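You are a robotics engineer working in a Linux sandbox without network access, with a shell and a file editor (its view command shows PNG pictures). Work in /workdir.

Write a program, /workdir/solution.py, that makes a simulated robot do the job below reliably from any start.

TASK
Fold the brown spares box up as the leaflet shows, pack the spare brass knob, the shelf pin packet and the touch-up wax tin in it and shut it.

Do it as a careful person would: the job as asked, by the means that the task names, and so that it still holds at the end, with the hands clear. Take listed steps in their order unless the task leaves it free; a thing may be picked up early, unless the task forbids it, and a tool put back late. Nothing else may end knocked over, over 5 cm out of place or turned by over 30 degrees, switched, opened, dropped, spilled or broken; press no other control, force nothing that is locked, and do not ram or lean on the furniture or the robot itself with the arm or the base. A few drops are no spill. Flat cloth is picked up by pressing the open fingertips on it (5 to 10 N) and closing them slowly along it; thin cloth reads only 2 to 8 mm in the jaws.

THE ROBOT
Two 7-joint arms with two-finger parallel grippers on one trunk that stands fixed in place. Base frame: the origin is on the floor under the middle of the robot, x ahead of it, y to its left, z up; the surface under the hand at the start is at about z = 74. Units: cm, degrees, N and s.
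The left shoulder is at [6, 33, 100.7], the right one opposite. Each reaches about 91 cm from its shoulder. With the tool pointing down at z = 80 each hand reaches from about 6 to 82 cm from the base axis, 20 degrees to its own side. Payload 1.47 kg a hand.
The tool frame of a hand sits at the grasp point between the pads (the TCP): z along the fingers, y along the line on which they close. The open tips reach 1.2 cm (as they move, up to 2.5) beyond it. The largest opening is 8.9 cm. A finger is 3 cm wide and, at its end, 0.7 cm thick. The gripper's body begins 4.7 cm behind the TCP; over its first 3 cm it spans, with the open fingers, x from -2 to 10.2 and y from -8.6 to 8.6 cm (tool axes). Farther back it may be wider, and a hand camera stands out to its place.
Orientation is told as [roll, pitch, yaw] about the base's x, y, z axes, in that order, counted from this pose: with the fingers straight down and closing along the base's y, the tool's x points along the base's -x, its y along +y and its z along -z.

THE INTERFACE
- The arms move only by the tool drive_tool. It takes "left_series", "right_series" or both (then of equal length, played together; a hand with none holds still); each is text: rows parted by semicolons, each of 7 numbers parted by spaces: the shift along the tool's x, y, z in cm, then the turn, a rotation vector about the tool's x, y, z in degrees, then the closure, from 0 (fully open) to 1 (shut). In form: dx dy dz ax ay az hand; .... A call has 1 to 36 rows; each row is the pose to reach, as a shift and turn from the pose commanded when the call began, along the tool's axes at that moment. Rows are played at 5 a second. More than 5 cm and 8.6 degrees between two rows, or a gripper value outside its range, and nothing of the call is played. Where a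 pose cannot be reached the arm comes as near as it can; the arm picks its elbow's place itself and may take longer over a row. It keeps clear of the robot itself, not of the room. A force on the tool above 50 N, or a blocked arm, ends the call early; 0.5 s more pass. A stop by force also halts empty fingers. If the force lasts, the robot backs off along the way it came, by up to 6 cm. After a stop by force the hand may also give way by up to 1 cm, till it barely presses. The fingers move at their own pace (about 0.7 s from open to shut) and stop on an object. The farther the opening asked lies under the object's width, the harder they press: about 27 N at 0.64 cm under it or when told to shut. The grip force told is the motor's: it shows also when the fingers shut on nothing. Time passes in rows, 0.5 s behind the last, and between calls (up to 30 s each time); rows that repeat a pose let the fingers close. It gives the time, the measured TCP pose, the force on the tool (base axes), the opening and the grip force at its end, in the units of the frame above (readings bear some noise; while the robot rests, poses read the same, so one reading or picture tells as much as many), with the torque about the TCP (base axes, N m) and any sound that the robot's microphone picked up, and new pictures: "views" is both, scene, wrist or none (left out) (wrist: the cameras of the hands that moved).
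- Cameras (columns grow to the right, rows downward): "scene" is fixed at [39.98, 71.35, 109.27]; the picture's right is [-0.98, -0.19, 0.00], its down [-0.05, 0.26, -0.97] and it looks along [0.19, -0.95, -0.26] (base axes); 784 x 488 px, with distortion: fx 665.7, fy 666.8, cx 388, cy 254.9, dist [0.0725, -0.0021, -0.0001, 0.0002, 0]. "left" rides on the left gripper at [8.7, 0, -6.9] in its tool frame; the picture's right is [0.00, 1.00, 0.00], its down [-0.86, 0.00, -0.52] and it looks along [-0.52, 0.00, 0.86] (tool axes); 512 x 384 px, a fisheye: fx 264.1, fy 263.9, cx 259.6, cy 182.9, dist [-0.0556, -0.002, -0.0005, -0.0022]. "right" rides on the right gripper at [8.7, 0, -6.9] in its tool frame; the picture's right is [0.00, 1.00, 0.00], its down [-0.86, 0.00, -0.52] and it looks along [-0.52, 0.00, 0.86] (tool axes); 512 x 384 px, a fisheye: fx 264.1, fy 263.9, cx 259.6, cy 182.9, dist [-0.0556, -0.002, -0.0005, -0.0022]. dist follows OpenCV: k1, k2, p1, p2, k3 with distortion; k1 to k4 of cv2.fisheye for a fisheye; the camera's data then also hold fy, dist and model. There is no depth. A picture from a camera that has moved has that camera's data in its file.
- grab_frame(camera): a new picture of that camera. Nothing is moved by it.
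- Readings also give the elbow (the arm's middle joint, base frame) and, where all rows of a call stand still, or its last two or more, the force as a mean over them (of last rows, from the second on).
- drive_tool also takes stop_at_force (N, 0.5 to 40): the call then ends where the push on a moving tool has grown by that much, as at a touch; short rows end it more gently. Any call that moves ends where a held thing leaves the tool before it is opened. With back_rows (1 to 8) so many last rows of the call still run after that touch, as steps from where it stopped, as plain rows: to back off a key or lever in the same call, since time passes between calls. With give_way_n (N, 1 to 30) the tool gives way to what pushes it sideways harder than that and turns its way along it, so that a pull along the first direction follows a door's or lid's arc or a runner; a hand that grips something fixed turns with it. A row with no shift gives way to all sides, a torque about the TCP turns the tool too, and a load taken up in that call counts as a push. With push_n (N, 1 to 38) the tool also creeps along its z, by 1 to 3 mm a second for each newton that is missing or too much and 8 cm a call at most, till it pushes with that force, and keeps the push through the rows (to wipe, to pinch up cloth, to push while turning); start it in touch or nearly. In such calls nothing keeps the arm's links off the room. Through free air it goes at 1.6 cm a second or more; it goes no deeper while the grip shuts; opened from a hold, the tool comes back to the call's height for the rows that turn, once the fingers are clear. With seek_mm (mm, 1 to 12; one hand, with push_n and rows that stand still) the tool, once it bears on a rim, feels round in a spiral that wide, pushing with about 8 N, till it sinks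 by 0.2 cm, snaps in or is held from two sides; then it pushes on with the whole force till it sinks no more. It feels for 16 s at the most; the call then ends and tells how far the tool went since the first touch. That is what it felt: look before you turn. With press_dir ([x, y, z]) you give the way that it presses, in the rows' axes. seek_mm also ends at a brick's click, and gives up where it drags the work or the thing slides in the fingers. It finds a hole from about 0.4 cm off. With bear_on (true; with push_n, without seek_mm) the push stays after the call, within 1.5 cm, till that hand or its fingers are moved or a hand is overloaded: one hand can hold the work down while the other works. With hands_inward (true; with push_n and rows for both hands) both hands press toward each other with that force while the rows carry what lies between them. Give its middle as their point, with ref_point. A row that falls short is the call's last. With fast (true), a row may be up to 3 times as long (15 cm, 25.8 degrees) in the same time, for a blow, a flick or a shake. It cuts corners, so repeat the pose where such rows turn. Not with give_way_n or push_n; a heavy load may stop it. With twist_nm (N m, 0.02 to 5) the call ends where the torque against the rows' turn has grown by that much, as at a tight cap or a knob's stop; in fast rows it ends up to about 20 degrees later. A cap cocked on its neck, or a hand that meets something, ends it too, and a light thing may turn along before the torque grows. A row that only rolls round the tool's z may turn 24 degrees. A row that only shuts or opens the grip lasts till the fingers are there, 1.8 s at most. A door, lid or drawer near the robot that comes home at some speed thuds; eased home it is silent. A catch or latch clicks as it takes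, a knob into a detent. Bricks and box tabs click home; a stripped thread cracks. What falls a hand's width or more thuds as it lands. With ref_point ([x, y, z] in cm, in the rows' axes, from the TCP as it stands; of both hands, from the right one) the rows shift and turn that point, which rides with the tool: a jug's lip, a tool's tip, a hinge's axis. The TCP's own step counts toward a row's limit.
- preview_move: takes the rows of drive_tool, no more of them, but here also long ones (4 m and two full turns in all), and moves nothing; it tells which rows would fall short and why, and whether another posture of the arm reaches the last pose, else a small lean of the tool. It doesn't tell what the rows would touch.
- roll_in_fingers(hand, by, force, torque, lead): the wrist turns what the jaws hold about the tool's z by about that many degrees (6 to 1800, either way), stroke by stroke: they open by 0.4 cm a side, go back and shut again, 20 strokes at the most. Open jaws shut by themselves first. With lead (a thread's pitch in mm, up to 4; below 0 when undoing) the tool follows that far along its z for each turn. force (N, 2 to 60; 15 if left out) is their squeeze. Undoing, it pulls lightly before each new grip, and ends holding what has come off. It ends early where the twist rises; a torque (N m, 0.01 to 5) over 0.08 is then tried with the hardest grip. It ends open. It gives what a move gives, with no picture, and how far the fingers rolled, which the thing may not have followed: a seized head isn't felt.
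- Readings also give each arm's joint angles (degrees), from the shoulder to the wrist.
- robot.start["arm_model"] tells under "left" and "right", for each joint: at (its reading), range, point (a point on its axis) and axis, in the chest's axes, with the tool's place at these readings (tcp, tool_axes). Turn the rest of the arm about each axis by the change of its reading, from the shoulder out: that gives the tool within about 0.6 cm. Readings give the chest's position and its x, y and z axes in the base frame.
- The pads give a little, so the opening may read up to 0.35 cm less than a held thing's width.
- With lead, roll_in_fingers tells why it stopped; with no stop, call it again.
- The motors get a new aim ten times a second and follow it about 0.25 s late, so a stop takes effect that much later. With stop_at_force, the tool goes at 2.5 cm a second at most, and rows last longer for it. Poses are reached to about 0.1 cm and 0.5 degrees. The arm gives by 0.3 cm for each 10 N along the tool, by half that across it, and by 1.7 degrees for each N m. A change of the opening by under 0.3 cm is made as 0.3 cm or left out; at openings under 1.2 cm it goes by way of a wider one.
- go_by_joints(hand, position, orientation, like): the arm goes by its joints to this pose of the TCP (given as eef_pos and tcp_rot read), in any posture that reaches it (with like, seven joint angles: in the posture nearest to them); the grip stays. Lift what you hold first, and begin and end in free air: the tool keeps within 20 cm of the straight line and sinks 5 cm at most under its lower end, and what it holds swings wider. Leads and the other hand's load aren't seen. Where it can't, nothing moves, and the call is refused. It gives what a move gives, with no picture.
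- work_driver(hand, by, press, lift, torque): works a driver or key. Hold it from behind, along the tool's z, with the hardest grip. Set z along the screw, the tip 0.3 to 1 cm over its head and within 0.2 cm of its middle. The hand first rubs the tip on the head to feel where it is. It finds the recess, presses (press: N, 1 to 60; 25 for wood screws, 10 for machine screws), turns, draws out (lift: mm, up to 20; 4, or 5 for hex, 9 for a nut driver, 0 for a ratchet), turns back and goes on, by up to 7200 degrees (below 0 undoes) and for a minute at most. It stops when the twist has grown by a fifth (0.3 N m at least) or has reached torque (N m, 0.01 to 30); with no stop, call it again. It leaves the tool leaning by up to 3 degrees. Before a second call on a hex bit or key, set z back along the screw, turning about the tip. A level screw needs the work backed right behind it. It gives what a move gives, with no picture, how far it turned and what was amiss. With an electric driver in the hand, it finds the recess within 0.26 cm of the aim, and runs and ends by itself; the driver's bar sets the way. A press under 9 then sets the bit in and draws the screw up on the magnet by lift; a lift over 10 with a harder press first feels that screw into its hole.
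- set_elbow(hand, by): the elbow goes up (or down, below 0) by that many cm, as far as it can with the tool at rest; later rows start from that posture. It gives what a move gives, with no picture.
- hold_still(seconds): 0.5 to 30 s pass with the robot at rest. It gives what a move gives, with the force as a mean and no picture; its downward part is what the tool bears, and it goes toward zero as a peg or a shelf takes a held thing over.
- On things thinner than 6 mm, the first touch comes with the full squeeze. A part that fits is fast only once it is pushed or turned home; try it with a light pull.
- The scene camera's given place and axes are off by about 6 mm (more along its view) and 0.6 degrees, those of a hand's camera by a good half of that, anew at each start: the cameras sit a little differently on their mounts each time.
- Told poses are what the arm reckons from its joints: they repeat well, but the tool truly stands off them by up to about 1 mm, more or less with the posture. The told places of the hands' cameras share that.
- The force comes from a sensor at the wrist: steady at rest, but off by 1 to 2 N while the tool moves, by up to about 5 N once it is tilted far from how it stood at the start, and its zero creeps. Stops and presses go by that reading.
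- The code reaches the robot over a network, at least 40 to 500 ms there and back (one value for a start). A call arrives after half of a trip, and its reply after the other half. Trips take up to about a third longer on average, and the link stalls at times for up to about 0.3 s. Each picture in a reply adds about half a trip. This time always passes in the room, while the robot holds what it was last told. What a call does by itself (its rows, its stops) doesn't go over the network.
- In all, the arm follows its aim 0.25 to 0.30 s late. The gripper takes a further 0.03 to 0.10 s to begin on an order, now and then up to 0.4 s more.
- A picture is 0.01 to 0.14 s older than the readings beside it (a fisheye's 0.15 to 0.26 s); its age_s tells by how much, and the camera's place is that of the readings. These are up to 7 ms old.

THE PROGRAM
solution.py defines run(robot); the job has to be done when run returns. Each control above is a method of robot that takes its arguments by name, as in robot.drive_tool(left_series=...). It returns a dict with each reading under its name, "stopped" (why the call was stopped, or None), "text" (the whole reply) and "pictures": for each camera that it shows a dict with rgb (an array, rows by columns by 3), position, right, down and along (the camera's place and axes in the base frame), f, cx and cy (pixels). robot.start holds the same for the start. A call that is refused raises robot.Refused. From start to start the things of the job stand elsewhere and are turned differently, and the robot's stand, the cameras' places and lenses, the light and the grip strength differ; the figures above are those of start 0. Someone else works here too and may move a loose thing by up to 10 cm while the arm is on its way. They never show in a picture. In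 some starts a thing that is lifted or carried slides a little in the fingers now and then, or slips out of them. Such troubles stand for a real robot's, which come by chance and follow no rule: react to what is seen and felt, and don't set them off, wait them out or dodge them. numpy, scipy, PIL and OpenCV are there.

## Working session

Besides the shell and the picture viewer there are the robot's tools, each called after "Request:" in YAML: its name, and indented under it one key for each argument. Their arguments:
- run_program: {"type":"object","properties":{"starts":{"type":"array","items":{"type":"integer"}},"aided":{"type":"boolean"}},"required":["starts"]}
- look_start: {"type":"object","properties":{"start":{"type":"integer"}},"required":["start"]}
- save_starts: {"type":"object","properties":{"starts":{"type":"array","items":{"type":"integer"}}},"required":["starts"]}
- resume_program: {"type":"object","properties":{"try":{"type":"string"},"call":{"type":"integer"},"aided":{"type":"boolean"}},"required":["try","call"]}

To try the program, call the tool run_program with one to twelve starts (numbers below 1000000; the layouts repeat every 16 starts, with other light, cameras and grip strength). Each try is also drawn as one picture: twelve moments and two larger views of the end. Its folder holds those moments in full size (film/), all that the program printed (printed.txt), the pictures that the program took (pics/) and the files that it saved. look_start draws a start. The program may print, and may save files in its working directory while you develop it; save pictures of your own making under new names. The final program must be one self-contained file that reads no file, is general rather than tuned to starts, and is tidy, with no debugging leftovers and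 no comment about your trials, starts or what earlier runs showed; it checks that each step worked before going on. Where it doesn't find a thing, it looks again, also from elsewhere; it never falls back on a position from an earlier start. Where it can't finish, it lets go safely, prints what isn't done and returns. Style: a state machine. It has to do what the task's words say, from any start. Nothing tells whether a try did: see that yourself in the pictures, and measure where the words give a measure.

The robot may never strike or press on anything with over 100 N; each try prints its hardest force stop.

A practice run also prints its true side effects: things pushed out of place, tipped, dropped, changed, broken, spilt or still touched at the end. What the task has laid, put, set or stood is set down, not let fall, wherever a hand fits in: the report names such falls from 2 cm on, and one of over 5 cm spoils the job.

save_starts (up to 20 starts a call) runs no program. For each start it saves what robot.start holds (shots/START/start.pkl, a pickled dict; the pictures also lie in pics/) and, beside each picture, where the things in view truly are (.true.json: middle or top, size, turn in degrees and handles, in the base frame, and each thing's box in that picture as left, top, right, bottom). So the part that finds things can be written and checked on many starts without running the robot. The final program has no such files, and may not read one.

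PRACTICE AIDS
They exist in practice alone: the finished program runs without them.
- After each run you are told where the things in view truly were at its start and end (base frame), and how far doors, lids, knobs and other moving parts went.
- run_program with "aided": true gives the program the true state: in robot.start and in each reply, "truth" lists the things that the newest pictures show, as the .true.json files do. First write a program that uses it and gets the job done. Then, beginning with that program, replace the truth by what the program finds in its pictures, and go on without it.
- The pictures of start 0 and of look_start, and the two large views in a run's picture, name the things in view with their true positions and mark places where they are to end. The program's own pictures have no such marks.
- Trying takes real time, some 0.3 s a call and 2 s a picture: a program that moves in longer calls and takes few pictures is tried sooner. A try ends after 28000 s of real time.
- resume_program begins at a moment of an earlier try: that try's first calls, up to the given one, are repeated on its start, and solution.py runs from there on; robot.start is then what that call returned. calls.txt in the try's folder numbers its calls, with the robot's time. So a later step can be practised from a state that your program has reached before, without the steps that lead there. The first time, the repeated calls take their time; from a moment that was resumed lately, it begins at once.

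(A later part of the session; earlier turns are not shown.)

Request:
run_program:
  starts: [16,18,29,33,35,36,37,40,47,32,34,45]
  aided: true

```text
start 16: the program ran to its end; ended at 670 s after 372 calls; force stops 0; side effects: none; picture: runs/045_start16/film.png
truly, at the start (base frame, cm): brown spares box middle [60.2, -16.4, 74.1], turned 159.0 degrees; spare brass knob middle [55.8, 15.2, 75.8], turned -113.0 degrees; brown spares box inside top [60.2, -16.6, 74.3], turned 159.0 degrees; shelf pin packet middle [63.0, 12.1, 75.3], turned -107.0 degrees; touch-up wax tin middle [70.2, 9.1, 75.3], turned -113.0 degrees; brown spares box back wall middle [56.8, -25.4, 74.1], turned to -0.0 degrees (shut 90.0, open 0.0); brown spares box right back ear middle [47.0, -21.6, 74.1], turned to 0.0 degrees (shut 90.0, open 0.0); brown spares box lid middle [53.7, -33.9, 74.1], turned to -0.0 degrees (shut 90.0, open 0.0); brown spares box right lid wing middle [44.7, -30.8, 74.1], turned to 0.0 degrees (shut 90.0, open 0.0); brown spares box right side middle [50.3, -12.7, 74.1], turned to -0.0 degrees (shut 90.0, open 0.0); brown spares box left back ear middle [66.7, -29.0, 74.1], turned to 0.0 degrees (shut 90.0, open 0.0); brown spares box left lid wing middle [62.5, -37.5, 74.1], turned to 0.0 degrees (shut 90.0, open 0.0); brown spares box left side middle [70.1, -20.1, 74.1], turned to -0.0 degrees (shut 90.0, open 0.0); brown spares box lid flap middle [50.6, -41.9, 74.1], turned to 0.0 degrees (shut 90.0, open 0.0); brown spares box front wall middle [63.6, -7.5, 74.1], turned to -0.0 degrees (shut 90.0, open 0.0); brown spares box right front ear middle [53.8, -3.6, 74.1], turned to -0.0 degrees (shut 90.0, open 0.0)
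truly, at the end (base frame, cm): brown spares box middle [51.3, -12.9, 74.2], turned -180.0 degrees; spare brass knob middle [55.8, 15.2, 75.8], turned -113.0 degrees; brown spares box inside top [51.3, -13.1, 74.3], turned -180.0 degrees; shelf pin packet middle [63.0, 12.1, 75.3], turned -107.0 degrees; touch-up wax tin middle [70.2, 9.1, 75.3], turned -113.0 degrees; brown spares box wall top middle [51.3, -2.9, 78.3], turned to 47.9 degrees (shut 90.0, open 0.0); brown spares box lid flap middle [51.4, -40.1, 74.2], turned to 0.3 degrees (shut 90.0, open 0.0); brown spares box inner wall middle [51.3, -5.2, 79.3], turned to 64.2 degrees (shut 90.0, open 0.0); brown spares box lid middle [51.4, -31.6, 74.2], turned to -0.0 degrees (shut 90.0, open 0.0); brown spares box front wall middle [51.3, -4.3, 76.1], turned to 52.3 degrees (shut 90.0, open 0.0); brown spares box left lid wing middle [60.9, -31.8, 74.2], turned to 0.0 degrees (shut 90.0, open 0.0); brown spares box right lid wing middle [41.9, -31.9, 74.2], turned to 0.0 degrees (shut 90.0, open 0.0); brown spares box right front ear middle [45.8, -5.9, 76.9], turned to 85.1 degrees (shut 90.0, open 0.0); brown spares box left front ear middle [56.9, -5.8, 76.9], turned to 85.1 degrees (shut 90.0, open 0.0); spares dish middle [63.0, 12.1, 74.7], turned -113.0 degrees; brown spares box back wall middle [51.4, -22.5, 74.2], turned to 0.0 degrees (shut 90.0, open 0.0)
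truly, parts that move: brown spares box back wall turns from 90 (shut) to 0 (open) degrees: -0 at the start, -0.6 to 1.7 on the way, 0 at the end; brown spares box right back ear turns from 90 (shut) to 0 (open) degrees: 0 at the start, -12.2 to 153.5 on the way, 89.9 at the end; brown spares box lid turns from 90 (shut) to 0 (open) degrees: -0 at the start, -0.2 to 0.5 on the way, -0 at the end; brown spares box right lid wing turns from 90 (shut) to 0 (open) degrees: 0 at the start, 0 to 0 on the way, 0 at the end; brown spares box right side turns from 90 (shut) to 0 (open) degrees: -0 at the start, -2.6 to 142.1 on the way, 82.8 at the end; brown spares box left back ear turns from 90 (shut) to 0 (open) degrees: 0 at the start, -11.5 to 151.9 on the way, 88.5 at the end; brown spares box left lid wing turns from 90 (shut) to 0 (open) degrees: 0 at the start, 0 to 0 on the way, 0 at the end; brown spares box left side turns from 90 (shut) to 0 (open) degrees: -0 at the start, -0 to 141.9 on the way, 82.8 at the end
FAILED lock_front the tabs did not click home call 193
FAILED lock_front the tabs did not click home call 235
FAILED lock_front the tabs did not click home call 277
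FAILED lock_front the tabs did not click home call 319
FAILED lock_front the tabs did not click home call 361
Gave up at the step "lock_front": the tabs did not click home. Not done: fold the box, pack the spare brass knob, pack the shelf pin packet, pack the touch-up wax tin, shut the lid.

start 18: the program ran to its end; ended at 728 s after 354 calls; force stops 0; side effects: none; picture: runs/045_start18/film.png
truly, at the start (base frame, cm): brown spares box middle [63.5, -9.5, 74.1], turned 149.0 degrees; spare brass knob middle [59.1, 26.1, 75.8], turned -73.0 degrees; brown spares box inside top [63.4, -9.6, 74.3], turned 149.0 degrees; shelf pin packet middle [66.5, 28.4, 75.3], turned -67.0 degrees; touch-up wax tin middle [74.0, 30.7, 75.3], turned -73.0 degrees; brown spares box right back ear middle [49.6, -12.3, 74.1], turned to 0.0 degrees (shut 90.0, open 0.0); brown spares box right lid wing middle [45.6, -20.9, 74.1], turned to 0.0 degrees (shut 90.0, open 0.0); brown spares box right side middle [54.4, -4.1, 74.1], turned to -0.0 degrees (shut 90.0, open 0.0); brown spares box back wall middle [58.6, -17.7, 74.1], turned to -0.0 degrees (shut 90.0, open 0.0); brown spares box lid middle [54.0, -25.5, 74.1], turned to 0.0 degrees (shut 90.0, open 0.0); brown spares box right front ear middle [59.4, 4.3, 74.1], turned to -0.0 degrees (shut 90.0, open 0.0); brown spares box lid flap middle [49.6, -32.9, 74.1], turned to 0.0 degrees (shut 90.0, open 0.0); brown spares box front wall middle [68.4, -1.2, 74.1], turned to -0.0 degrees (shut 90.0, open 0.0); brown spares box left back ear middle [67.7, -23.1, 74.1], turned to 0.0 degrees (shut 90.0, open 0.0); brown spares box left lid wing middle [62.0, -30.6, 74.1], turned to 0.0 degrees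 (shut 90.0, open 0.0); brown spares box wall top middle [69.8, 1.1, 74.1], turned to -0.0 degrees (shut 90.0, open 0.0)
truly, at the end (base frame, cm): brown spares box middle [51.6, -4.9, 74.1], turned -176.0 degrees; brown spares box inside top [51.6, -5.0, 74.3], turned -176.0 degrees; brown spares box wall top middle [51.1, 2.0, 79.0], turned to 87.1 degrees (shut 90.0, open 0.0); brown spares box front wall middle [51.1, 2.3, 76.6], turned to 89.4 degrees (shut 90.0, open 0.0); brown spares box inner wall middle [51.1, 1.6, 76.6], turned to 92.3 degrees (shut 90.0, open 0.0); brown spares box lid flap middle [51.1, 1.2, 77.0], turned to 87.7 degrees (shut 90.0, open 0.0); brown spares box lid middle [51.6, -5.5, 78.9], turned to 91.8 degrees (shut 90.0, open 0.0); brown spares box left lid wing middle [59.3, -4.7, 77.1], turned to 87.8 degrees (shut 90.0, open 0.0); brown spares box right lid wing middle [43.8, -5.8, 77.1], turned to 87.8 degrees (shut 90.0, open 0.0); brown spares box left side middle [59.7, -4.3, 76.6], turned to 89.9 degrees (shut 90.0, open 0.0); brown spares box right side middle [43.4, -5.4, 76.6], turned to 90.0 degrees (shut 90.0, open 0.0); spares dish middle [66.5, 28.4, 74.7], turned -73.0 degrees; brown spares box back wall middle [52.1, -12.1, 76.6], turned to 88.2 degrees (shut 90.0, open 0.0); spares box leaflet middle [90.0, -14.8, 87.3], turned -94.0 degrees
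truly, parts that move: brown spares box right back ear turns from 90 (shut) to 0 (open) degrees: 0 at the start, -12.1 to 153.2 on the way, 89.6 at the end; brown spares box right lid wing turns from 90 (shut) to 0 (open) degrees: 0 at the start, 0 to 105 on the way, 87.8 at the end; brown spares box right side turns from 90 (shut) to 0 (open) degrees: -0 at the start, -0 to 142.1 on the way, 90 at the end; brown spares box back wall turns from 90 (shut) to 0 (open) degrees: -0 at the start, -0.4 to 90.5 on the way, 88.2 at the end; brown spares box lid turns from 90 (shut) to 0 (open) degrees: 0 at the start, -0.2 to 91.8 on the way, 91.8 at the end; brown spares box right front ear turns from 90 (shut) to 0 (open) degrees: -0 at the start, -11.9 to 146.1 on the way, 89.6 at the end; brown spares box lid flap turns from 90 (shut) to 0 (open) degrees: 0 at the start, 0 to 115.1 on the way, 87.7 at the end; brown spares box front wall turns from 90 (shut) to 0 (open) degrees: -0 at the start, -0.1 to 93.3 on the way, 89.4 at the end
The box is folded, packed and shut.

start 29: the program ran to its end; ended at 641 s after 351 calls; force stops 0; side effects: none; picture: runs/045_start29/film.png
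truly, at the start (base frame, cm): brown spares box middle [54.3, -2.6, 74.1], turned 160.0 degrees; spare brass knob middle [38.4, 24.5, 75.8], turned -95.0 degrees; brown spares box inside top [54.2, -2.7, 74.3], turned 160.0 degrees; shelf pin packet middle [46.2, 23.8, 75.3], turned -89.0 degrees; touch-up wax tin middle [54.0, 23.1, 75.3], turned -95.0 degrees; brown spares box left side middle [64.2, -6.2, 74.1], turned to -0.0 degrees (shut 90.0, open 0.0); brown spares box front wall middle [57.6, 6.4, 74.1], turned to -0.0 degrees (shut 90.0, open 0.0); brown spares box back wall middle [51.0, -11.5, 74.1], turned to -0.0 degrees (shut 90.0, open 0.0); spares box leaflet middle [79.0, -4.0, 87.3], turned -99.0 degrees; brown spares box wall top middle [58.5, 9.0, 74.1], turned to -0.0 degrees (shut 90.0, open 0.0); brown spares box left front ear middle [67.5, 3.0, 74.1], turned to -0.0 degrees (shut 90.0, open 0.0); brown spares box left back ear middle [60.9, -15.1, 74.1], turned to 0.0 degrees (shut 90.0, open 0.0); brown spares box right side middle [44.3, 1.1, 74.1], turned to -0.0 degrees (shut 90.0, open 0.0); brown spares box inner wall middle [59.4, 11.5, 74.1], turned to 0.0 degrees (shut 90.0, open 0.0); brown spares box right front ear middle [47.7, 10.2, 74.1], turned to -0.0 degrees (shut 90.0, open 0.0); brown spares box right back ear middle [41.1, -7.9, 74.1], turned to 0.0 degrees (shut 90.0, open 0.0)
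truly, at the end (base frame, cm): brown spares box middle [47.3, -4.8, 74.1], turned -171.0 degrees; brown spares box inside top [47.3, -5.0, 74.3], turned -171.0 degrees; brown spares box wall top middle [46.2, 2.0, 79.0], turned to 86.2 degrees (shut 90.0, open 0.0); spares dish middle [46.2, 23.8, 74.7], turned -95.0 degrees; brown spares box front wall middle [46.2, 2.3, 76.6], turned to 89.4 degrees (shut 90.0, open 0.0); brown spares box inner wall middle [46.3, 1.6, 76.6], turned to 93.5 degrees (shut 90.0, open 0.0); brown spares box lid flap middle [46.3, 1.2, 77.0], turned to 88.5 degrees (shut 90.0, open 0.0); brown spares box lid middle [47.4, -5.4, 79.0], turned to 90.9 degrees (shut 90.0, open 0.0); brown spares box right lid wing middle [39.6, -6.3, 77.1], turned to 87.8 degrees (shut 90.0, open 0.0); brown spares box left lid wing middle [55.0, -3.9, 77.1], turned to 87.8 degrees (shut 90.0, open 0.0); brown spares box right side middle [39.2, -6.1, 76.6], turned to 90.0 degrees (shut 90.0, open 0.0); brown spares box left side middle [55.3, -3.5, 76.6], turned to 89.9 degrees (shut 90.0, open 0.0); brown spares box back wall middle [48.4, -11.9, 76.6], turned to 89.0 degrees (shut 90.0, open 0.0); brown spares box right back ear middle [43.0, -12.4, 76.5], turned to 89.5 degrees (shut 90.0, open 0.0); spares box leaflet middle [79.0, -4.0, 87.3], turned -99.0 degrees
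truly, parts that move: brown spares box left side turns from 90 (shut) to 0 (open) degrees: -0 at the start, -0 to 141 on the way, 89.9 at the end; brown spares box front wall turns from 90 (shut) to 0 (open) degrees: -0 at the start, -0 to 93.5 on the way, 89.4 at the end; brown spares box back wall turns from 90 (shut) to 0 (open) degrees: -0 at the start, -0.6 to 90.5 on the way, 89 at the end; brown spares box wall top turns from 90 (shut) to 0 (open) degrees: -0 at the start, -0 to 97.4 on the way, 86.2 at the end; brown spares box left front ear turns from 90 (shut) to 0 (open) degrees: -0 at the start, -9.6 to 147.3 on the way, 89.6 at the end; brown spares box left back ear turns from 90 (shut) to 0 (open) degrees: 0 at the start, -9.9 to 152.3 on the way, 90 at the end; brown spares box right side turns from 90 (shut) to 0 (open) degrees: -0 at the start, -0 to 142 on the way, 90 at the end; brown spares box inner wall turns from 90 (shut) to 0 (open) degrees: 0 at the start, 0 to 102.6 on the way, 93.5 at the end
The box is folded, packed and shut.

start 33: the program ran to its end; ended at 652 s after 366 calls; force stops 0; side effects: none; picture: runs/045_start33/film.png
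truly, at the start (base frame, cm): brown spares box middle [45.5, -24.7, 74.1], turned -162.0 degrees; spare brass knob middle [49.7, 21.9, 75.8], turned -147.0 degrees; brown spares box inside top [45.6, -24.8, 74.3], turned -162.0 degrees; shelf pin packet middle [54.0, 15.3, 75.3], turned -141.0 degrees; touch-up wax tin middle [58.2, 8.8, 75.3], turned -147.0 degrees; spares dish middle [54.0, 15.3, 74.7], turned -147.0 degrees; brown spares box front wall middle [42.6, -15.5, 74.1], turned to -0.0 degrees (shut 90.0, open 0.0); brown spares box wall top middle [41.8, -12.9, 74.1], turned to -0.0 degrees (shut 90.0, open 0.0); brown spares box inner wall middle [41.0, -10.4, 74.1], turned to 0.0 degrees (shut 90.0, open 0.0); brown spares box right front ear middle [32.5, -18.6, 74.1], turned to -0.0 degrees (shut 90.0, open 0.0); brown spares box left front ear middle [52.6, -12.2, 74.1], turned to -0.0 degrees (shut 90.0, open 0.0); brown spares box right side middle [35.5, -27.9, 74.1], turned to -0.0 degrees (shut 90.0, open 0.0); brown spares box left side middle [55.6, -21.4, 74.1], turned to -0.0 degrees (shut 90.0, open 0.0); brown spares box back wall middle [48.5, -33.8, 74.1], turned to -0.0 degrees (shut 90.0, open 0.0); brown spares box right back ear middle [38.4, -37.0, 74.1], turned to 0.0 degrees (shut 90.0, open 0.0); brown spares box left back ear middle [58.5, -30.5, 74.1], turned to 0.0 degrees (shut 90.0, open 0.0)
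truly, at the end (base frame, cm): brown spares box middle [46.9, -15.1, 74.1], turned -177.0 degrees; brown spares box inside top [46.9, -15.3, 74.3], turned -177.0 degrees; brown spares box wall top middle [46.6, -8.3, 79.0], turned to 85.3 degrees (shut 90.0, open 0.0); brown spares box front wall middle [46.6, -8.0, 76.6], turned to 89.5 degrees (shut 90.0, open 0.0); brown spares box inner wall middle [46.6, -8.6, 76.6], turned to 95.2 degrees (shut 90.0, open 0.0); brown spares box lid flap middle [46.6, -9.0, 77.0], turned to 87.9 degrees (shut 90.0, open 0.0); spares dish middle [54.0, 15.3, 74.7], turned -147.0 degrees; brown spares box lid middle [46.9, -15.7, 79.0], turned to 90.7 degrees (shut 90.0, open 0.0); brown spares box right lid wing middle [39.2, -15.8, 77.2], turned to 87.8 degrees (shut 90.0, open 0.0); brown spares box left lid wing middle [54.7, -15.0, 77.2], turned to 87.8 degrees (shut 90.0, open 0.0); brown spares box right side middle [38.8, -15.5, 76.6], turned to 90.0 degrees (shut 90.0, open 0.0); brown spares box left side middle [55.0, -14.7, 76.6], turned to 90.0 degrees (shut 90.0, open 0.0); brown spares box back wall middle [47.2, -22.3, 76.6], turned to 89.2 degrees (shut 90.0, open 0.0); spares box leaflet middle [78.0, -19.2, 87.3], turned -91.0 degrees
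truly, parts that move: brown spares box front wall turns from 90 (shut) to 0 (open) degrees: -0 at the start, -0 to 96.2 on the way, 89.5 at the end; brown spares box wall top turns from 90 (shut) to 0 (open) degrees: -0 at the start, -0 to 98.1 on the way, 85.3 at the end; brown spares box inner wall turns from 90 (shut) to 0 (open) degrees: 0 at the start, 0 to 106.5 on the way, 95.2 at the end; brown spares box right front ear turns from 90 (shut) to 0 (open) degrees: -0 at the start, -14.6 to 147.7 on the way, 89.6 at the end; brown spares box left front ear turns from 90 (shut) to 0 (open) degrees: -0 at the start, -10.3 to 150.1 on the way, 89.6 at the end; brown spares box right side turns from 90 (shut) to 0 (open) degrees: -0 at the start, -0 to 143.6 on the way, 90 at the end; brown spares box left side turns from 90 (shut) to 0 (open) degrees: -0 at the start, -0 to 141.4 on the way, 90 at the end; brown spares box back wall turns from 90 (shut) to 0 (open) degrees: -0 at the start, -0.4 to 90.5 on the way, 89.2 at the end
The box is folded, packed and shut.

start 35: the program ran to its end; ended at 754 s after 355 calls; force stops 0; side effects: none; picture: runs/045_start35/film.png
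truly, at the start (base frame, cm): brown spares box middle [57.3, -7.0, 74.1], turned -178.0 degrees; spare brass knob middle [56.7, 33.4, 75.8], turned -147.0 degrees; brown spares box inside top [57.3, -7.2, 74.3], turned -178.0 degrees; shelf pin packet middle [61.0, 26.9, 75.3], turned -141.0 degrees; touch-up wax tin middle [65.2, 20.3, 75.3], turned -147.0 degrees; brown spares box right side middle [46.7, -7.4, 74.1], turned to -0.0 degrees (shut 90.0, open 0.0); brown spares box right back ear middle [47.1, -16.9, 74.1], turned to 0.0 degrees (shut 90.0, open 0.0); brown spares box back wall middle [57.7, -16.6, 74.1], turned to -0.0 degrees (shut 90.0, open 0.0); brown spares box right front ear middle [46.4, 2.4, 74.1], turned to -0.0 degrees (shut 90.0, open 0.0); brown spares box right lid wing middle [48.5, -26.3, 74.1], turned to 0.0 degrees (shut 90.0, open 0.0); brown spares box front wall middle [56.9, 2.6, 74.1], turned to -0.0 degrees (shut 90.0, open 0.0); brown spares box lid middle [58.0, -25.6, 74.1], turned to 0.0 degrees (shut 90.0, open 0.0); brown spares box wall top middle [56.8, 5.3, 74.1], turned to -0.0 degrees (shut 90.0, open 0.0); spares dish middle [61.0, 26.9, 74.7], turned -147.0 degrees; brown spares box inner wall middle [56.7, 8.0, 74.1], turned to 0.0 degrees (shut 90.0, open 0.0); brown spares box left side middle [67.9, -6.6, 74.1], turned to -0.0 degrees (shut 90.0, open 0.0)
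truly, at the end (base frame, cm): brown spares box middle [50.7, -4.0, 74.1], turned -174.0 degrees; brown spares box inside top [50.8, -4.1, 74.3], turned -174.0 degrees; brown spares box wall top middle [50.0, 2.9, 79.0], turned to 86.7 degrees (shut 90.0, open 0.0); brown spares box front wall middle [50.0, 3.2, 76.6], turned to 89.4 degrees (shut 90.0, open 0.0); brown spares box inner wall middle [50.0, 2.5, 76.6], turned to 93.1 degrees (shut 90.0, open 0.0); brown spares box lid flap middle [50.1, 2.1, 77.0], turned to 86.4 degrees (shut 90.0, open 0.0); spares dish middle [61.0, 26.9, 74.7], turned -147.0 degrees; brown spares box lid middle [50.8, -4.7, 78.9], turned to 92.6 degrees (shut 90.0, open 0.0); brown spares box right lid wing middle [43.1, -5.2, 77.1], turned to 88.1 degrees (shut 90.0, open 0.0); brown spares box right side middle [42.7, -4.8, 76.6], turned to 91.1 degrees (shut 90.0, open 0.0); brown spares box left lid wing middle [58.5, -3.6, 77.1], turned to 87.8 degrees (shut 90.0, open 0.0); brown spares box left side middle [58.8, -3.1, 76.6], turned to 90.1 degrees (shut 90.0, open 0.0); brown spares box back wall middle [51.5, -11.2, 76.6], turned to 87.4 degrees (shut 90.0, open 0.0); spares box leaflet middle [88.8, -9.0, 87.3], turned -84.0 degrees
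truly, parts that move: brown spares box right side turns from 90 (shut) to 0 (open) degrees: -0 at the start, -2.4 to 142.5 on the way, 91.1 at the end; brown spares box right back ear turns from 90 (shut) to 0 (open) degrees: 0 at the start, -12.9 to 153.8 on the way, 90 at the end; brown spares box back wall turns from 90 (shut) to 0 (open) degrees: -0 at the start, -0.6 to 90.5 on the way, 87.4 at the end; brown spares box right front ear turns from 90 (shut) to 0 (open) degrees: -0 at the start, -12.6 to 146.2 on the way, 89.6 at the end; brown spares box right lid wing turns from 90 (shut) to 0 (open) degrees: 0 at the start, 0 to 112.1 on the way, 88.1 at the end; brown spares box front wall turns from 90 (shut) to 0 (open) degrees: -0 at the start, -0 to 93 on the way, 89.4 at the end; brown spares box lid turns from 90 (shut) to 0 (open) degrees: 0 at the start, -0.1 to 92.6 on the way, 92.6 at the end; brown spares box wall top turns from 90 (shut) to 0 (open) degrees: -0 at the start, -0 to 98 on the way, 86.7 at the end
The box is folded, packed and shut.

start 36: the program ran to its end; ended at 730 s after 351 calls; force stops 0; side effects: none; picture: runs/045_start36/film.png
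truly, at the start (base frame, cm): brown spares box middle [59.5, -12.3, 74.1], turned -144.0 degrees; spare brass knob middle [64.6, 25.1, 75.8], turned 132.0 degrees; brown spares box inside top [59.6, -12.5, 74.3], turned -144.0 degrees; shelf pin packet middle [58.8, 19.9, 75.3], turned 138.0 degrees; touch-up wax tin middle [53.0, 14.7, 75.3], turned 132.0 degrees; spares dish middle [58.8, 19.9, 74.7], turned 132.0 degrees; brown spares box right front ear middle [45.3, -10.6, 74.1], turned to -0.0 degrees (shut 90.0, open 0.0); brown spares box right side middle [50.9, -18.5, 74.1], turned to -0.0 degrees (shut 90.0, open 0.0); brown spares box front wall middle [53.9, -4.6, 74.1], turned to -0.0 degrees (shut 90.0, open 0.0); brown spares box wall top middle [52.3, -2.3, 74.1], turned to -0.0 degrees (shut 90.0, open 0.0); brown spares box inner wall middle [50.7, -0.2, 74.1], turned to 0.0 degrees (shut 90.0, open 0.0); brown spares box right back ear middle [56.5, -26.2, 74.1], turned to 0.0 degrees (shut 90.0, open 0.0); brown spares box left front ear middle [62.4, 1.7, 74.1], turned to -0.0 degrees (shut 90.0, open 0.0); brown spares box back wall middle [65.1, -20.1, 74.1], turned to -0.0 degrees (shut 90.0, open 0.0); brown spares box left side middle [68.1, -6.2, 74.1], turned to -0.0 degrees (shut 90.0, open 0.0); brown spares box right lid wing middle [62.9, -33.3, 74.1], turned to 0.0 degrees (shut 90.0, open 0.0)
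truly, at the end (base frame, cm): brown spares box middle [50.6, -13.4, 74.1], turned -179.0 degrees; brown spares box inside top [50.6, -13.6, 74.3], turned -179.0 degrees; brown spares box wall top middle [50.5, -6.6, 79.0], turned to 86.2 degrees (shut 90.0, open 0.0); brown spares box front wall middle [50.5, -6.2, 76.6], turned to 89.4 degrees (shut 90.0, open 0.0); brown spares box inner wall middle [50.5, -6.9, 76.6], turned to 93.7 degrees (shut 90.0, open 0.0); brown spares box lid flap middle [50.5, -7.3, 77.0], turned to 87.1 degrees (shut 90.0, open 0.0); spares dish middle [58.8, 19.9, 74.7], turned 132.0 degrees; brown spares box lid middle [50.6, -14.1, 78.9], turned to 91.8 degrees (shut 90.0, open 0.0); brown spares box right lid wing middle [42.8, -13.9, 77.1], turned to 87.8 degrees (shut 90.0, open 0.0); brown spares box left side middle [58.7, -13.3, 76.6], turned to 90.0 degrees (shut 90.0, open 0.0); brown spares box right side middle [42.4, -13.5, 76.6], turned to 90.0 degrees (shut 90.0, open 0.0); brown spares box back wall middle [50.7, -20.6, 76.6], turned to 88.2 degrees (shut 90.0, open 0.0); spares box leaflet middle [89.9, -10.3, 87.3], turned -81.0 degrees
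truly, parts that move: brown spares box right front ear turns from 90 (shut) to 0 (open) degrees: -0 at the start, -11.2 to 144.5 on the way, 89.6 at the end; brown spares box right side turns from 90 (shut) to 0 (open) degrees: -0 at the start, -0 to 141.7 on the way, 90 at the end; brown spares box front wall turns from 90 (shut) to 0 (open) degrees: -0 at the start, -0 to 93.2 on the way, 89.4 at the end; brown spares box wall top turns from 90 (shut) to 0 (open) degrees: -0 at the start, -0 to 98.3 on the way, 86.2 at the end; brown spares box inner wall turns from 90 (shut) to 0 (open) degrees: 0 at the start, 0 to 102.5 on the way, 93.7 at the end; brown spares box right back ear turns from 90 (shut) to 0 (open) degrees: 0 at the start, -11.5 to 150.8 on the way, 89.7 at the end; brown spares box left front ear turns from 90 (shut) to 0 (open) degrees: -0 at the start, -9.6 to 147.9 on the way, 89.6 at the end; brown spares box back wall turns from 90 (shut) to 0 (open) degrees: -0 at the start, -0.7 to 90.5 on the way, 88.2 at the end
The box is folded, packed and shut.

start 37: the program ran to its end; ended at 679 s after 351 calls; force stops 0; side effects: none; picture: runs/045_start37/film.png
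truly, at the start (base frame, cm): brown spares box middle [53.1, 1.3, 74.1], turned -151.0 degrees; spare brass knob middle [58.5, 37.2, 75.8], turned -162.0 degrees; brown spares box inside top [53.2, 1.2, 74.3], turned -151.0 degrees; shelf pin packet middle [60.9, 29.7, 75.3], turned -156.0 degrees; touch-up wax tin middle [63.3, 22.3, 75.3], turned -162.0 degrees; brown spares box right side middle [43.9, -3.8, 74.1], turned to -0.0 degrees (shut 90.0, open 0.0); brown spares box right back ear middle [48.5, -12.1, 74.1], turned to 0.0 degrees (shut 90.0, open 0.0); brown spares box back wall middle [57.8, -7.1, 74.1], turned to -0.0 degrees (shut 90.0, open 0.0); brown spares box right front ear middle [39.2, 4.8, 74.1], turned to -0.0 degrees (shut 90.0, open 0.0); brown spares box front wall middle [48.5, 9.7, 74.1], turned to -0.0 degrees (shut 90.0, open 0.0); brown spares box right lid wing middle [53.9, -19.8, 74.1], turned to 0.0 degrees (shut 90.0, open 0.0); brown spares box wall top middle [47.2, 12.1, 74.1], turned to -0.0 degrees (shut 90.0, open 0.0); brown spares box lid middle [62.1, -15.0, 74.1], turned to 0.0 degrees (shut 90.0, open 0.0); brown spares box inner wall middle [45.9, 14.5, 74.1], turned to 0.0 degrees (shut 90.0, open 0.0); brown spares box left side middle [62.4, 6.4, 74.1], turned to -0.0 degrees (shut 90.0, open 0.0); brown spares box left back ear middle [67.0, -1.9, 74.1], turned to 0.0 degrees (shut 90.0, open 0.0)
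truly, at the end (base frame, cm): brown spares box middle [51.1, -4.3, 74.1], turned -175.0 degrees; brown spares box inside top [51.1, -4.5, 74.3], turned -175.0 degrees; brown spares box wall top middle [50.5, 2.5, 79.0], turned to 85.6 degrees (shut 90.0, open 0.0); brown spares box front wall middle [50.4, 2.9, 76.6], turned to 89.5 degrees (shut 90.0, open 0.0); brown spares box inner wall middle [50.5, 2.2, 76.6], turned to 94.5 degrees (shut 90.0, open 0.0); brown spares box lid flap middle [50.5, 1.8, 77.0], turned to 87.5 degrees (shut 90.0, open 0.0); spares dish middle [60.9, 29.7, 74.7], turned -162.0 degrees; brown spares box lid middle [51.1, -4.9, 79.0], turned to 91.3 degrees (shut 90.0, open 0.0); brown spares box right lid wing middle [43.3, -5.3, 77.1], turned to 87.8 degrees (shut 90.0, open 0.0); brown spares box left lid wing middle [58.8, -4.0, 77.1], turned to 87.8 degrees (shut 90.0, open 0.0); brown spares box right side middle [42.9, -5.0, 76.6], turned to 90.0 degrees (shut 90.0, open 0.0); brown spares box left side middle [59.2, -3.6, 76.6], turned to 89.9 degrees (shut 90.0, open 0.0); brown spares box back wall middle [51.7, -11.5, 76.6], turned to 88.6 degrees (shut 90.0, open 0.0); spares box leaflet middle [85.0, -10.4, 87.3], turned -84.0 degrees
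truly, parts that move: brown spares box right side turns from 90 (shut) to 0 (open) degrees: -0 at the start, -0 to 142.6 on the way, 90 at the end; brown spares box right back ear turns from 90 (shut) to 0 (open) degrees: 0 at the start, -12.9 to 151.1 on the way, 89.9 at the end; brown spares box back wall turns from 90 (shut) to 0 (open) degrees: -0 at the start, -0.4 to 90.5 on the way, 88.6 at the end; brown spares box right front ear turns from 90 (shut) to 0 (open) degrees: -0 at the start, -12.7 to 145.7 on the way, 89.6 at the end; brown spares box front wall turns from 90 (shut) to 0 (open) degrees: -0 at the start, -0.1 to 93.3 on the way, 89.5 at the end; brown spares box right lid wing turns from 90 (shut) to 0 (open) degrees: 0 at the start, 0 to 105.4 on the way, 87.8 at the end; brown spares box wall top turns from 90 (shut) to 0 (open) degrees: -0 at the start, -0 to 97.7 on the way, 85.6 at the end; brown spares box lid turns from 90 (shut) to 0 (open) degrees: 0 at the start, -0.2 to 91.3 on the way, 91.3 at the end
The box is folded, packed and shut.

start 40: the program ran to its end; ended at 654 s after 350 calls; force stops 0; side effects: none; picture: runs/045_start40/film.png
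truly, at the start (base frame, cm): brown spares box middle [48.3, -14.8, 74.1], turned 169.0 degrees; spare brass knob middle [55.2, 18.6, 75.8], turned 115.0 degrees; brown spares box inside top [48.2, -14.9, 74.3], turned 169.0 degrees; shelf pin packet middle [48.1, 15.3, 75.3], turned 121.0 degrees; touch-up wax tin middle [41.1, 12.0, 75.3], turned 115.0 degrees; spares dish middle [48.1, 15.3, 74.7], turned 115.0 degrees; brown spares box front wall middle [50.2, -5.4, 74.1], turned to -0.0 degrees (shut 90.0, open 0.0); brown spares box right side middle [37.9, -12.7, 74.1], turned to -0.0 degrees (shut 90.0, open 0.0); brown spares box back wall middle [46.4, -24.1, 74.1], turned to -0.0 degrees (shut 90.0, open 0.0); brown spares box wall top middle [50.7, -2.7, 74.1], turned to -0.0 degrees (shut 90.0, open 0.0); brown spares box left side middle [58.6, -16.8, 74.1], turned to -0.0 degrees (shut 90.0, open 0.0); brown spares box right front ear middle [39.9, -3.1, 74.1], turned to -0.0 degrees (shut 90.0, open 0.0); brown spares box right back ear middle [36.0, -22.0, 74.1], turned to 0.0 degrees (shut 90.0, open 0.0); brown spares box inner wall middle [51.2, 0.0, 74.1], turned to 0.0 degrees (shut 90.0, open 0.0); brown spares box left front ear middle [60.5, -7.3, 74.1], turned to -0.0 degrees (shut 90.0, open 0.0); brown spares box left back ear middle [56.7, -26.2, 74.1], turned to 0.0 degrees (shut 90.0, open 0.0)
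truly, at the end (base frame, cm): brown spares box middle [46.4, -15.6, 74.1], turned -177.0 degrees; brown spares box inside top [46.4, -15.7, 74.3], turned -177.0 degrees; brown spares box wall top middle [46.0, -8.7, 79.0], turned to 86.4 degrees (shut 90.0, open 0.0); brown spares box front wall middle [46.0, -8.4, 76.6], turned to 89.5 degrees (shut 90.0, open 0.0); spares dish middle [48.1, 15.3, 74.7], turned 115.0 degrees; brown spares box inner wall middle [46.0, -9.0, 76.6], turned to 94.1 degrees (shut 90.0, open 0.0); brown spares box lid flap middle [46.1, -9.4, 77.0], turned to 87.9 degrees (shut 90.0, open 0.0); brown spares box lid middle [46.5, -16.1, 78.9], turned to 90.7 degrees (shut 90.0, open 0.0); brown spares box right lid wing middle [38.7, -16.3, 77.1], turned to 87.8 degrees (shut 90.0, open 0.0); brown spares box left lid wing middle [54.2, -15.4, 77.1], turned to 87.8 degrees (shut 90.0, open 0.0); brown spares box right side middle [38.3, -16.0, 76.6], turned to 90.0 degrees (shut 90.0, open 0.0); brown spares box left side middle [54.6, -15.1, 76.6], turned to 90.0 degrees (shut 90.0, open 0.0); brown spares box back wall middle [46.8, -22.7, 76.6], turned to 89.3 degrees (shut 90.0, open 0.0); spares box leaflet middle [74.6, -30.5, 87.3], turned -94.0 degrees
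truly, parts that move: brown spares box front wall turns from 90 (shut) to 0 (open) degrees: -0 at the start, -0 to 93 on the way, 89.5 at the end; brown spares box right side turns from 90 (shut) to 0 (open) degrees: -0 at the start, -0 to 143.7 on the way, 90 at the end; brown spares box back wall turns from 90 (shut) to 0 (open) degrees: -0 at the start, -0.6 to 90.5 on the way, 89.3 at the end; brown spares box wall top turns from 90 (shut) to 0 (open) degrees: -0 at the start, -0 to 98 on the way, 86.4 at the end; brown spares box left side turns from 90 (shut) to 0 (open) degrees: -0 at the start, -0 to 142.3 on the way, 90 at the end; brown spares box right front ear turns from 90 (shut) to 0 (open) degrees: -0 at the start, -15.1 to 147.1 on the way, 89.6 at the end; brown spares box right back ear turns from 90 (shut) to 0 (open) degrees: 0 at the start, -15.4 to 153.6 on the way, 90 at the end; brown spares box inner wall turns from 90 (shut) to 0 (open) degrees: 0 at the start, 0 to 103.8 on the way, 94.1 at the end
The box is folded, packed and shut.

start 47: the program ran to its end; ended at 662 s after 351 calls; force stops 0; side effects: none; picture: runs/045_start47/film.png
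truly, at the start (base frame, cm): brown spares box middle [58.6, -8.9, 74.1], turned 166.0 degrees; spare brass knob middle [62.5, 17.3, 75.8], turned -49.0 degrees; brown spares box inside top [58.6, -9.0, 74.3], turned 166.0 degrees; shelf pin packet middle [68.4, 22.4, 75.3], turned -43.0 degrees; touch-up wax tin middle [74.3, 27.5, 75.3], turned -49.0 degrees; brown spares box right back ear middle [46.1, -15.6, 74.1], turned to 0.0 degrees (shut 90.0, open 0.0); brown spares box right lid wing middle [44.9, -25.0, 74.1], turned to 0.0 degrees (shut 90.0, open 0.0); brown spares box right side middle [48.3, -6.4, 74.1], turned to -0.0 degrees (shut 90.0, open 0.0); brown spares box back wall middle [56.4, -18.2, 74.1], turned to -0.0 degrees (shut 90.0, open 0.0); brown spares box lid middle [54.2, -27.0, 74.1], turned to -0.0 degrees (shut 90.0, open 0.0); spares dish middle [68.4, 22.4, 74.7], turned -49.0 degrees; brown spares box right front ear middle [50.7, 3.1, 74.1], turned to -0.0 degrees (shut 90.0, open 0.0); brown spares box lid flap middle [52.2, -35.3, 74.1], turned to 0.0 degrees (shut 90.0, open 0.0); brown spares box left back ear middle [66.6, -20.6, 74.1], turned to 0.0 degrees (shut 90.0, open 0.0); brown spares box front wall middle [60.9, 0.4, 74.1], turned to -0.0 degrees (shut 90.0, open 0.0); brown spares box left lid wing middle [63.4, -29.5, 74.1], turned to 0.0 degrees (shut 90.0, open 0.0)
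truly, at the end (base frame, cm): brown spares box middle [51.9, -7.0, 74.1], turned -175.0 degrees; brown spares box inside top [51.9, -7.2, 74.3], turned -175.0 degrees; brown spares box wall top middle [51.3, -0.2, 79.0], turned to 85.9 degrees (shut 90.0, open 0.0); brown spares box front wall middle [51.3, 0.2, 76.6], turned to 89.5 degrees (shut 90.0, open 0.0); brown spares box inner wall middle [51.3, -0.5, 76.6], turned to 94.6 degrees (shut 90.0, open 0.0); brown spares box lid flap middle [51.4, -0.9, 77.0], turned to 87.9 degrees (shut 90.0, open 0.0); brown spares box lid middle [51.9, -7.5, 79.0], turned to 90.8 degrees (shut 90.0, open 0.0); spares dish middle [68.4, 22.4, 74.7], turned -49.0 degrees; brown spares box left lid wing middle [59.7, -6.6, 77.1], turned to 87.8 degrees (shut 90.0, open 0.0); brown spares box right lid wing middle [44.2, -7.9, 77.1], turned to 87.8 degrees (shut 90.0, open 0.0); brown spares box left side middle [60.0, -6.3, 76.6], turned to 89.9 degrees (shut 90.0, open 0.0); brown spares box right side middle [43.8, -7.7, 76.6], turned to 90.0 degrees (shut 90.0, open 0.0); brown spares box back wall middle [52.5, -14.2, 76.6], turned to 89.2 degrees (shut 90.0, open 0.0); spares box leaflet middle [88.2, -26.2, 87.3], turned -93.0 degrees
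truly, parts that move: brown spares box right back ear turns from 90 (shut) to 0 (open) degrees: 0 at the start, -12.1 to 155.1 on the way, 90.4 at the end; brown spares box right lid wing turns from 90 (shut) to 0 (open) degrees: 0 at the start, 0 to 104.9 on the way, 87.8 at the end; brown spares box right side turns from 90 (shut) to 0 (open) degrees: -0 at the start, -2.3 to 142.1 on the way, 90 at the end; brown spares box back wall turns from 90 (shut) to 0 (open) degrees: -0 at the start, -0.7 to 90.5 on the way, 89.2 at the end; brown spares box lid turns from 90 (shut) to 0 (open) degrees: -0 at the start, -0.1 to 90.8 on the way, 90.8 at the end; brown spares box right front ear turns from 90 (shut) to 0 (open) degrees: -0 at the start, -11.9 to 145.2 on the way, 89.6 at the end; brown spares box lid flap turns from 90 (shut) to 0 (open) degrees: 0 at the start, 0 to 115.1 on the way, 87.9 at the end; brown spares box left back ear turns from 90 (shut) to 0 (open) degrees: 0 at the start, -8.7 to 153.1 on the way, 90 at the end
The box is folded, packed and shut.

start 32: the program ran to its end; ended at 692 s after 368 calls; force stops 0; side effects: none; picture: runs/045_start32/film.png
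truly, at the start (base frame, cm): brown spares box middle [60.2, -16.4, 74.1], turned 159.0 degrees; spare brass knob middle [55.8, 15.2, 75.8], turned -113.0 degrees; brown spares box inside top [60.2, -16.6, 74.3], turned 159.0 degrees; shelf pin packet middle [63.0, 12.1, 75.3], turned -107.0 degrees; touch-up wax tin middle [70.2, 9.1, 75.3], turned -113.0 degrees; brown spares box back wall middle [56.8, -25.4, 74.1], turned to -0.0 degrees (shut 90.0, open 0.0); brown spares box left back ear middle [66.7, -29.0, 74.1], turned to 0.0 degrees (shut 90.0, open 0.0); brown spares box right back ear middle [47.0, -21.6, 74.1], turned to 0.0 degrees (shut 90.0, open 0.0); brown spares box left side middle [70.1, -20.1, 74.1], turned to -0.0 degrees (shut 90.0, open 0.0); brown spares box lid middle [53.7, -33.9, 74.1], turned to -0.0 degrees (shut 90.0, open 0.0); brown spares box right side middle [50.3, -12.7, 74.1], turned to -0.0 degrees (shut 90.0, open 0.0); brown spares box left lid wing middle [62.5, -37.5, 74.1], turned to 0.0 degrees (shut 90.0, open 0.0); brown spares box front wall middle [63.6, -7.5, 74.1], turned to -0.0 degrees (shut 90.0, open 0.0); brown spares box right lid wing middle [44.7, -30.8, 74.1], turned to 0.0 degrees (shut 90.0, open 0.0); brown spares box wall top middle [64.6, -4.9, 74.1], turned to -0.0 degrees (shut 90.0, open 0.0); brown spares box left front ear middle [73.5, -11.0, 74.1], turned to -0.0 degrees (shut 90.0, open 0.0)
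truly, at the end (base frame, cm): brown spares box middle [51.1, -12.3, 74.1], turned 180.0 degrees; spare brass knob middle [55.8, 15.2, 75.8], turned -113.0 degrees; brown spares box inside top [51.1, -12.5, 74.3], turned 180.0 degrees; shelf pin packet middle [63.0, 12.1, 75.3], turned -107.0 degrees; touch-up wax tin middle [70.2, 9.1, 75.3], turned -113.0 degrees; brown spares box wall top middle [51.1, -2.3, 78.3], turned to 47.1 degrees (shut 90.0, open 0.0); brown spares box lid flap middle [51.1, -39.6, 74.2], turned to 0.2 degrees (shut 90.0, open 0.0); brown spares box inner wall middle [51.1, -4.7, 79.2], turned to 65.8 degrees (shut 90.0, open 0.0); brown spares box lid middle [51.1, -31.0, 74.1], turned to 0.0 degrees (shut 90.0, open 0.0); brown spares box front wall middle [51.1, -3.7, 76.1], turned to 52.8 degrees (shut 90.0, open 0.0); brown spares box right front ear middle [45.6, -5.3, 76.9], turned to 85.4 degrees (shut 90.0, open 0.0); brown spares box right lid wing middle [41.6, -31.3, 74.2], turned to 0.0 degrees (shut 90.0, open 0.0); brown spares box left front ear middle [56.6, -5.3, 76.9], turned to 85.4 degrees (shut 90.0, open 0.0); brown spares box left lid wing middle [60.6, -31.3, 74.2], turned to 0.0 degrees (shut 90.0, open 0.0); spares dish middle [63.0, 12.1, 74.7], turned -113.0 degrees; brown spares box back wall middle [51.1, -21.9, 74.1], turned to 0.0 degrees (shut 90.0, open 0.0)
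truly, parts that move: brown spares box back wall turns from 90 (shut) to 0 (open) degrees: -0 at the start, -0.4 to 2.6 on the way, 0 at the end; brown spares box left back ear turns from 90 (shut) to 0 (open) degrees: 0 at the start, -10.5 to 151.5 on the way, 88.7 at the end; brown spares box right back ear turns from 90 (shut) to 0 (open) degrees: 0 at the start, -13.3 to 151.7 on the way, 88.6 at the end; brown spares box left side turns from 90 (shut) to 0 (open) degrees: -0 at the start, -0 to 141.4 on the way, 83.6 at the end; brown spares box lid turns from 90 (shut) to 0 (open) degrees: -0 at the start, -0.2 to 0.4 on the way, 0 at the end; brown spares box right side turns from 90 (shut) to 0 (open) degrees: -0 at the start, -2.3 to 142.6 on the way, 83.6 at the end; brown spares box left lid wing turns from 90 (shut) to 0 (open) degrees: 0 at the start, 0 to 0 on the way, 0 at the end; brown spares box front wall turns from 90 (shut) to 0 (open) degrees: -0 at the start, -0 to 93.2 on the way, 52.8 at the end
FAILED lock_front the tabs did not click home call 193
FAILED lock_front the tabs did not click home call 228
FAILED lock_front the tabs did not click home call 270
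FAILED lock_front the tabs did not click home call 312
FAILED lock_front the tabs did not click home call 357
Gave up at the step "lock_front": the tabs did not click home. Not done: fold the box, pack the spare brass knob, pack the shelf pin packet, pack the touch-up wax tin, shut the lid.

start 34: the program ran to its end; ended at 375 s after 189 calls; force stops 0; side effects: none; picture: runs/045_start34/film.png
truly, at the start (base frame, cm): brown spares box middle [63.5, -9.5, 74.1], turned 149.0 degrees; spare brass knob middle [59.1, 26.1, 75.8], turned -73.0 degrees; brown spares box inside top [63.4, -9.6, 74.3], turned 149.0 degrees; shelf pin packet middle [66.5, 28.4, 75.3], turned -67.0 degrees; touch-up wax tin middle [74.0, 30.7, 75.3], turned -73.0 degrees; brown spares box right back ear middle [49.6, -12.3, 74.1], turned to 0.0 degrees (shut 90.0, open 0.0); brown spares box right lid wing middle [45.6, -20.9, 74.1], turned to 0.0 degrees (shut 90.0, open 0.0); brown spares box right side middle [54.4, -4.1, 74.1], turned to -0.0 degrees (shut 90.0, open 0.0); brown spares box back wall middle [58.6, -17.7, 74.1], turned to -0.0 degrees (shut 90.0, open 0.0); brown spares box lid middle [54.0, -25.5, 74.1], turned to 0.0 degrees (shut 90.0, open 0.0); brown spares box lid flap middle [49.6, -32.9, 74.1], turned to 0.0 degrees (shut 90.0, open 0.0); brown spares box right front ear middle [59.4, 4.3, 74.1], turned to -0.0 degrees (shut 90.0, open 0.0); brown spares box left lid wing middle [62.0, -30.6, 74.1], turned to 0.0 degrees (shut 90.0, open 0.0); brown spares box left back ear middle [67.7, -23.1, 74.1], turned to 0.0 degrees (shut 90.0, open 0.0); brown spares box front wall middle [68.4, -1.2, 74.1], turned to -0.0 degrees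 (shut 90.0, open 0.0); brown spares box left side middle [72.6, -14.9, 74.1], turned to -0.0 degrees (shut 90.0, open 0.0)
truly, at the end (base frame, cm): brown spares box middle [56.9, -7.0, 74.2], turned 163.0 degrees; spare brass knob middle [59.1, 26.1, 75.8], turned -73.0 degrees; brown spares box inside top [56.8, -7.1, 74.3], turned 163.0 degrees; shelf pin packet middle [66.5, 28.4, 75.3], turned -67.0 degrees; touch-up wax tin middle [74.0, 30.7, 75.3], turned -73.0 degrees; brown spares box lid flap middle [48.9, -33.0, 74.2], turned to 0.1 degrees (shut 90.0, open 0.0); brown spares box inner wall middle [61.3, 7.4, 74.2], turned to -0.0 degrees (shut 90.0, open 0.0); brown spares box lid middle [51.4, -24.8, 74.2], turned to 0.0 degrees (shut 90.0, open 0.0); brown spares box wall top middle [60.5, 4.8, 74.2], turned to -0.1 degrees (shut 90.0, open 0.0); brown spares box left lid wing middle [60.4, -27.8, 74.2], turned to 0.9 degrees (shut 90.0, open 0.0); brown spares box front wall middle [59.7, 2.2, 74.2], turned to 0.1 degrees (shut 90.0, open 0.0); brown spares box right lid wing middle [42.3, -22.3, 74.2], turned to 0.1 degrees (shut 90.0, open 0.0); brown spares box left front ear middle [69.8, -0.7, 74.5], turned to -0.1 degrees (shut 90.0, open 0.0); brown spares box back wall middle [54.1, -16.1, 74.2], turned to -0.0 degrees (shut 90.0, open 0.0); brown spares box right front ear middle [49.7, 5.4, 74.3], turned to 0.2 degrees (shut 90.0, open 0.0); spares dish middle [66.5, 28.4, 74.7], turned -73.0 degrees
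truly, parts that move: brown spares box right back ear turns from 90 (shut) to 0 (open) degrees: 0 at the start, -0.1 to 2.1 on the way, 0.9 at the end; brown spares box right lid wing turns from 90 (shut) to 0 (open) degrees: 0 at the start, 0 to 0.1 on the way, 0.1 at the end; brown spares box right side turns from 90 (shut) to 0 (open) degrees: -0 at the start, -7.4 to 9.1 on the way, 3 at the end; brown spares box back wall turns from 90 (shut) to 0 (open) degrees: -0 at the start, -1 to 2.8 on the way, -0 at the end; brown spares box lid turns from 90 (shut) to 0 (open) degrees: 0 at the start, 0 to 0.4 on the way, 0 at the end; brown spares box lid flap turns from 90 (shut) to 0 (open) degrees: 0 at the start, 0 to 0.2 on the way, 0.1 at the end; brown spares box right front ear turns from 90 (shut) to 0 (open) degrees: -0 at the start, -0 to 1.3 on the way, 0.2 at the end; brown spares box left lid wing turns from 90 (shut) to 0 (open) degrees: 0 at the start, 0 to 1 on the way, 0.9 at the end
FAILED fold_sides the near side stands at 1 degrees call 75
FAILED fold_sides the near side stands at 1 degrees call 101
FAILED fold_sides the near side stands at 2 degrees call 127
FAILED fold_sides the near side stands at 53 degrees call 153
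FAILED fold_sides the near side stands at 0 degrees call 179
Gave up at the step "fold_sides": the near side stands at 0 degrees. Not done: fold the box, pack the spare brass knob, pack the shelf pin packet, pack the touch-up wax tin, shut the lid.

start 45: the program ran to its end; ended at 687 s after 353 calls; force stops 0; side effects: none; picture: runs/045_start45/film.png
truly, at the start (base frame, cm): brown spares box middle [54.3, -2.6, 74.1], turned 160.0 degrees; spare brass knob middle [38.4, 24.5, 75.8], turned -95.0 degrees; brown spares box inside top [54.2, -2.7, 74.3], turned 160.0 degrees; shelf pin packet middle [46.2, 23.8, 75.3], turned -89.0 degrees; touch-up wax tin middle [54.0, 23.1, 75.3], turned -95.0 degrees; brown spares box right back ear middle [41.1, -7.9, 74.1], turned to 0.0 degrees (shut 90.0, open 0.0); brown spares box back wall middle [51.0, -11.6, 74.1], turned to -0.0 degrees (shut 90.0, open 0.0); brown spares box right side middle [44.4, 1.1, 74.1], turned to -0.0 degrees (shut 90.0, open 0.0); brown spares box right lid wing middle [38.8, -17.0, 74.1], turned to 0.0 degrees (shut 90.0, open 0.0); brown spares box lid middle [47.8, -20.0, 74.1], turned to 0.0 degrees (shut 90.0, open 0.0); brown spares box left back ear middle [60.9, -15.1, 74.1], turned to 0.0 degrees (shut 90.0, open 0.0); brown spares box right front ear middle [47.7, 10.2, 74.1], turned to -0.0 degrees (shut 90.0, open 0.0); brown spares box left side middle [64.2, -6.2, 74.1], turned to -0.0 degrees (shut 90.0, open 0.0); brown spares box front wall middle [57.6, 6.4, 74.1], turned to -0.0 degrees (shut 90.0, open 0.0); brown spares box left lid wing middle [56.7, -23.6, 74.1], turned to 0.0 degrees (shut 90.0, open 0.0); brown spares box lid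 flap middle [44.9, -28.1, 74.1], turned to 0.0 degrees (shut 90.0, open 0.0)
truly, at the end (base frame, cm): brown spares box middle [47.1, -4.8, 74.1], turned -172.0 degrees; brown spares box inside top [47.1, -4.9, 74.3], turned -172.0 degrees; brown spares box wall top middle [46.2, 2.0, 79.0], turned to 85.7 degrees (shut 90.0, open 0.0); spares dish middle [46.2, 23.8, 74.7], turned -95.0 degrees; brown spares box front wall middle [46.1, 2.3, 76.6], turned to 89.4 degrees (shut 90.0, open 0.0); brown spares box inner wall middle [46.2, 1.6, 76.6], turned to 93.7 degrees (shut 90.0, open 0.0); brown spares box lid flap middle [46.3, 1.3, 77.0], turned to 88.5 degrees (shut 90.0, open 0.0); brown spares box lid middle [47.2, -5.4, 79.0], turned to 91.2 degrees (shut 90.0, open 0.0); brown spares box left lid wing middle [54.8, -4.0, 77.1], turned to 88.0 degrees (shut 90.0, open 0.0); brown spares box left side middle [55.1, -3.7, 76.6], turned to 91.0 degrees (shut 90.0, open 0.0); brown spares box right side middle [39.0, -5.9, 76.6], turned to 90.0 degrees (shut 90.0, open 0.0); brown spares box back wall middle [48.0, -11.9, 76.6], turned to 88.7 degrees (shut 90.0, open 0.0); spares box leaflet middle [79.0, -4.0, 87.3], turned -99.0 degrees
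truly, parts that move: brown spares box right back ear turns from 90 (shut) to 0 (open) degrees: 0 at the start, -13.2 to 153.4 on the way, 89.6 at the end; brown spares box back wall turns from 90 (shut) to 0 (open) degrees: -0 at the start, -0.7 to 90.5 on the way, 88.7 at the end; brown spares box right side turns from 90 (shut) to 0 (open) degrees: -0 at the start, -0 to 142.7 on the way, 90 at the end; brown spares box right lid wing turns from 90 (shut) to 0 (open) degrees: 0 at the start, 0 to 105 on the way, 87.8 at the end; brown spares box lid turns from 90 (shut) to 0 (open) degrees: 0 at the start, -0.2 to 91.2 on the way, 91.2 at the end; brown spares box left back ear turns from 90 (shut) to 0 (open) degrees: 0 at the start, -12.3 to 151.9 on the way, 89.6 at the end; brown spares box right front ear turns from 90 (shut) to 0 (open) degrees: -0 at the start, -13 to 145.2 on the way, 89.6 at the end; brown spares box left side turns from 90 (shut) to 0 (open) degrees: -0 at the start, -0 to 142.2 on the way, 91 at the end
The box is folded, packed and shut.
```

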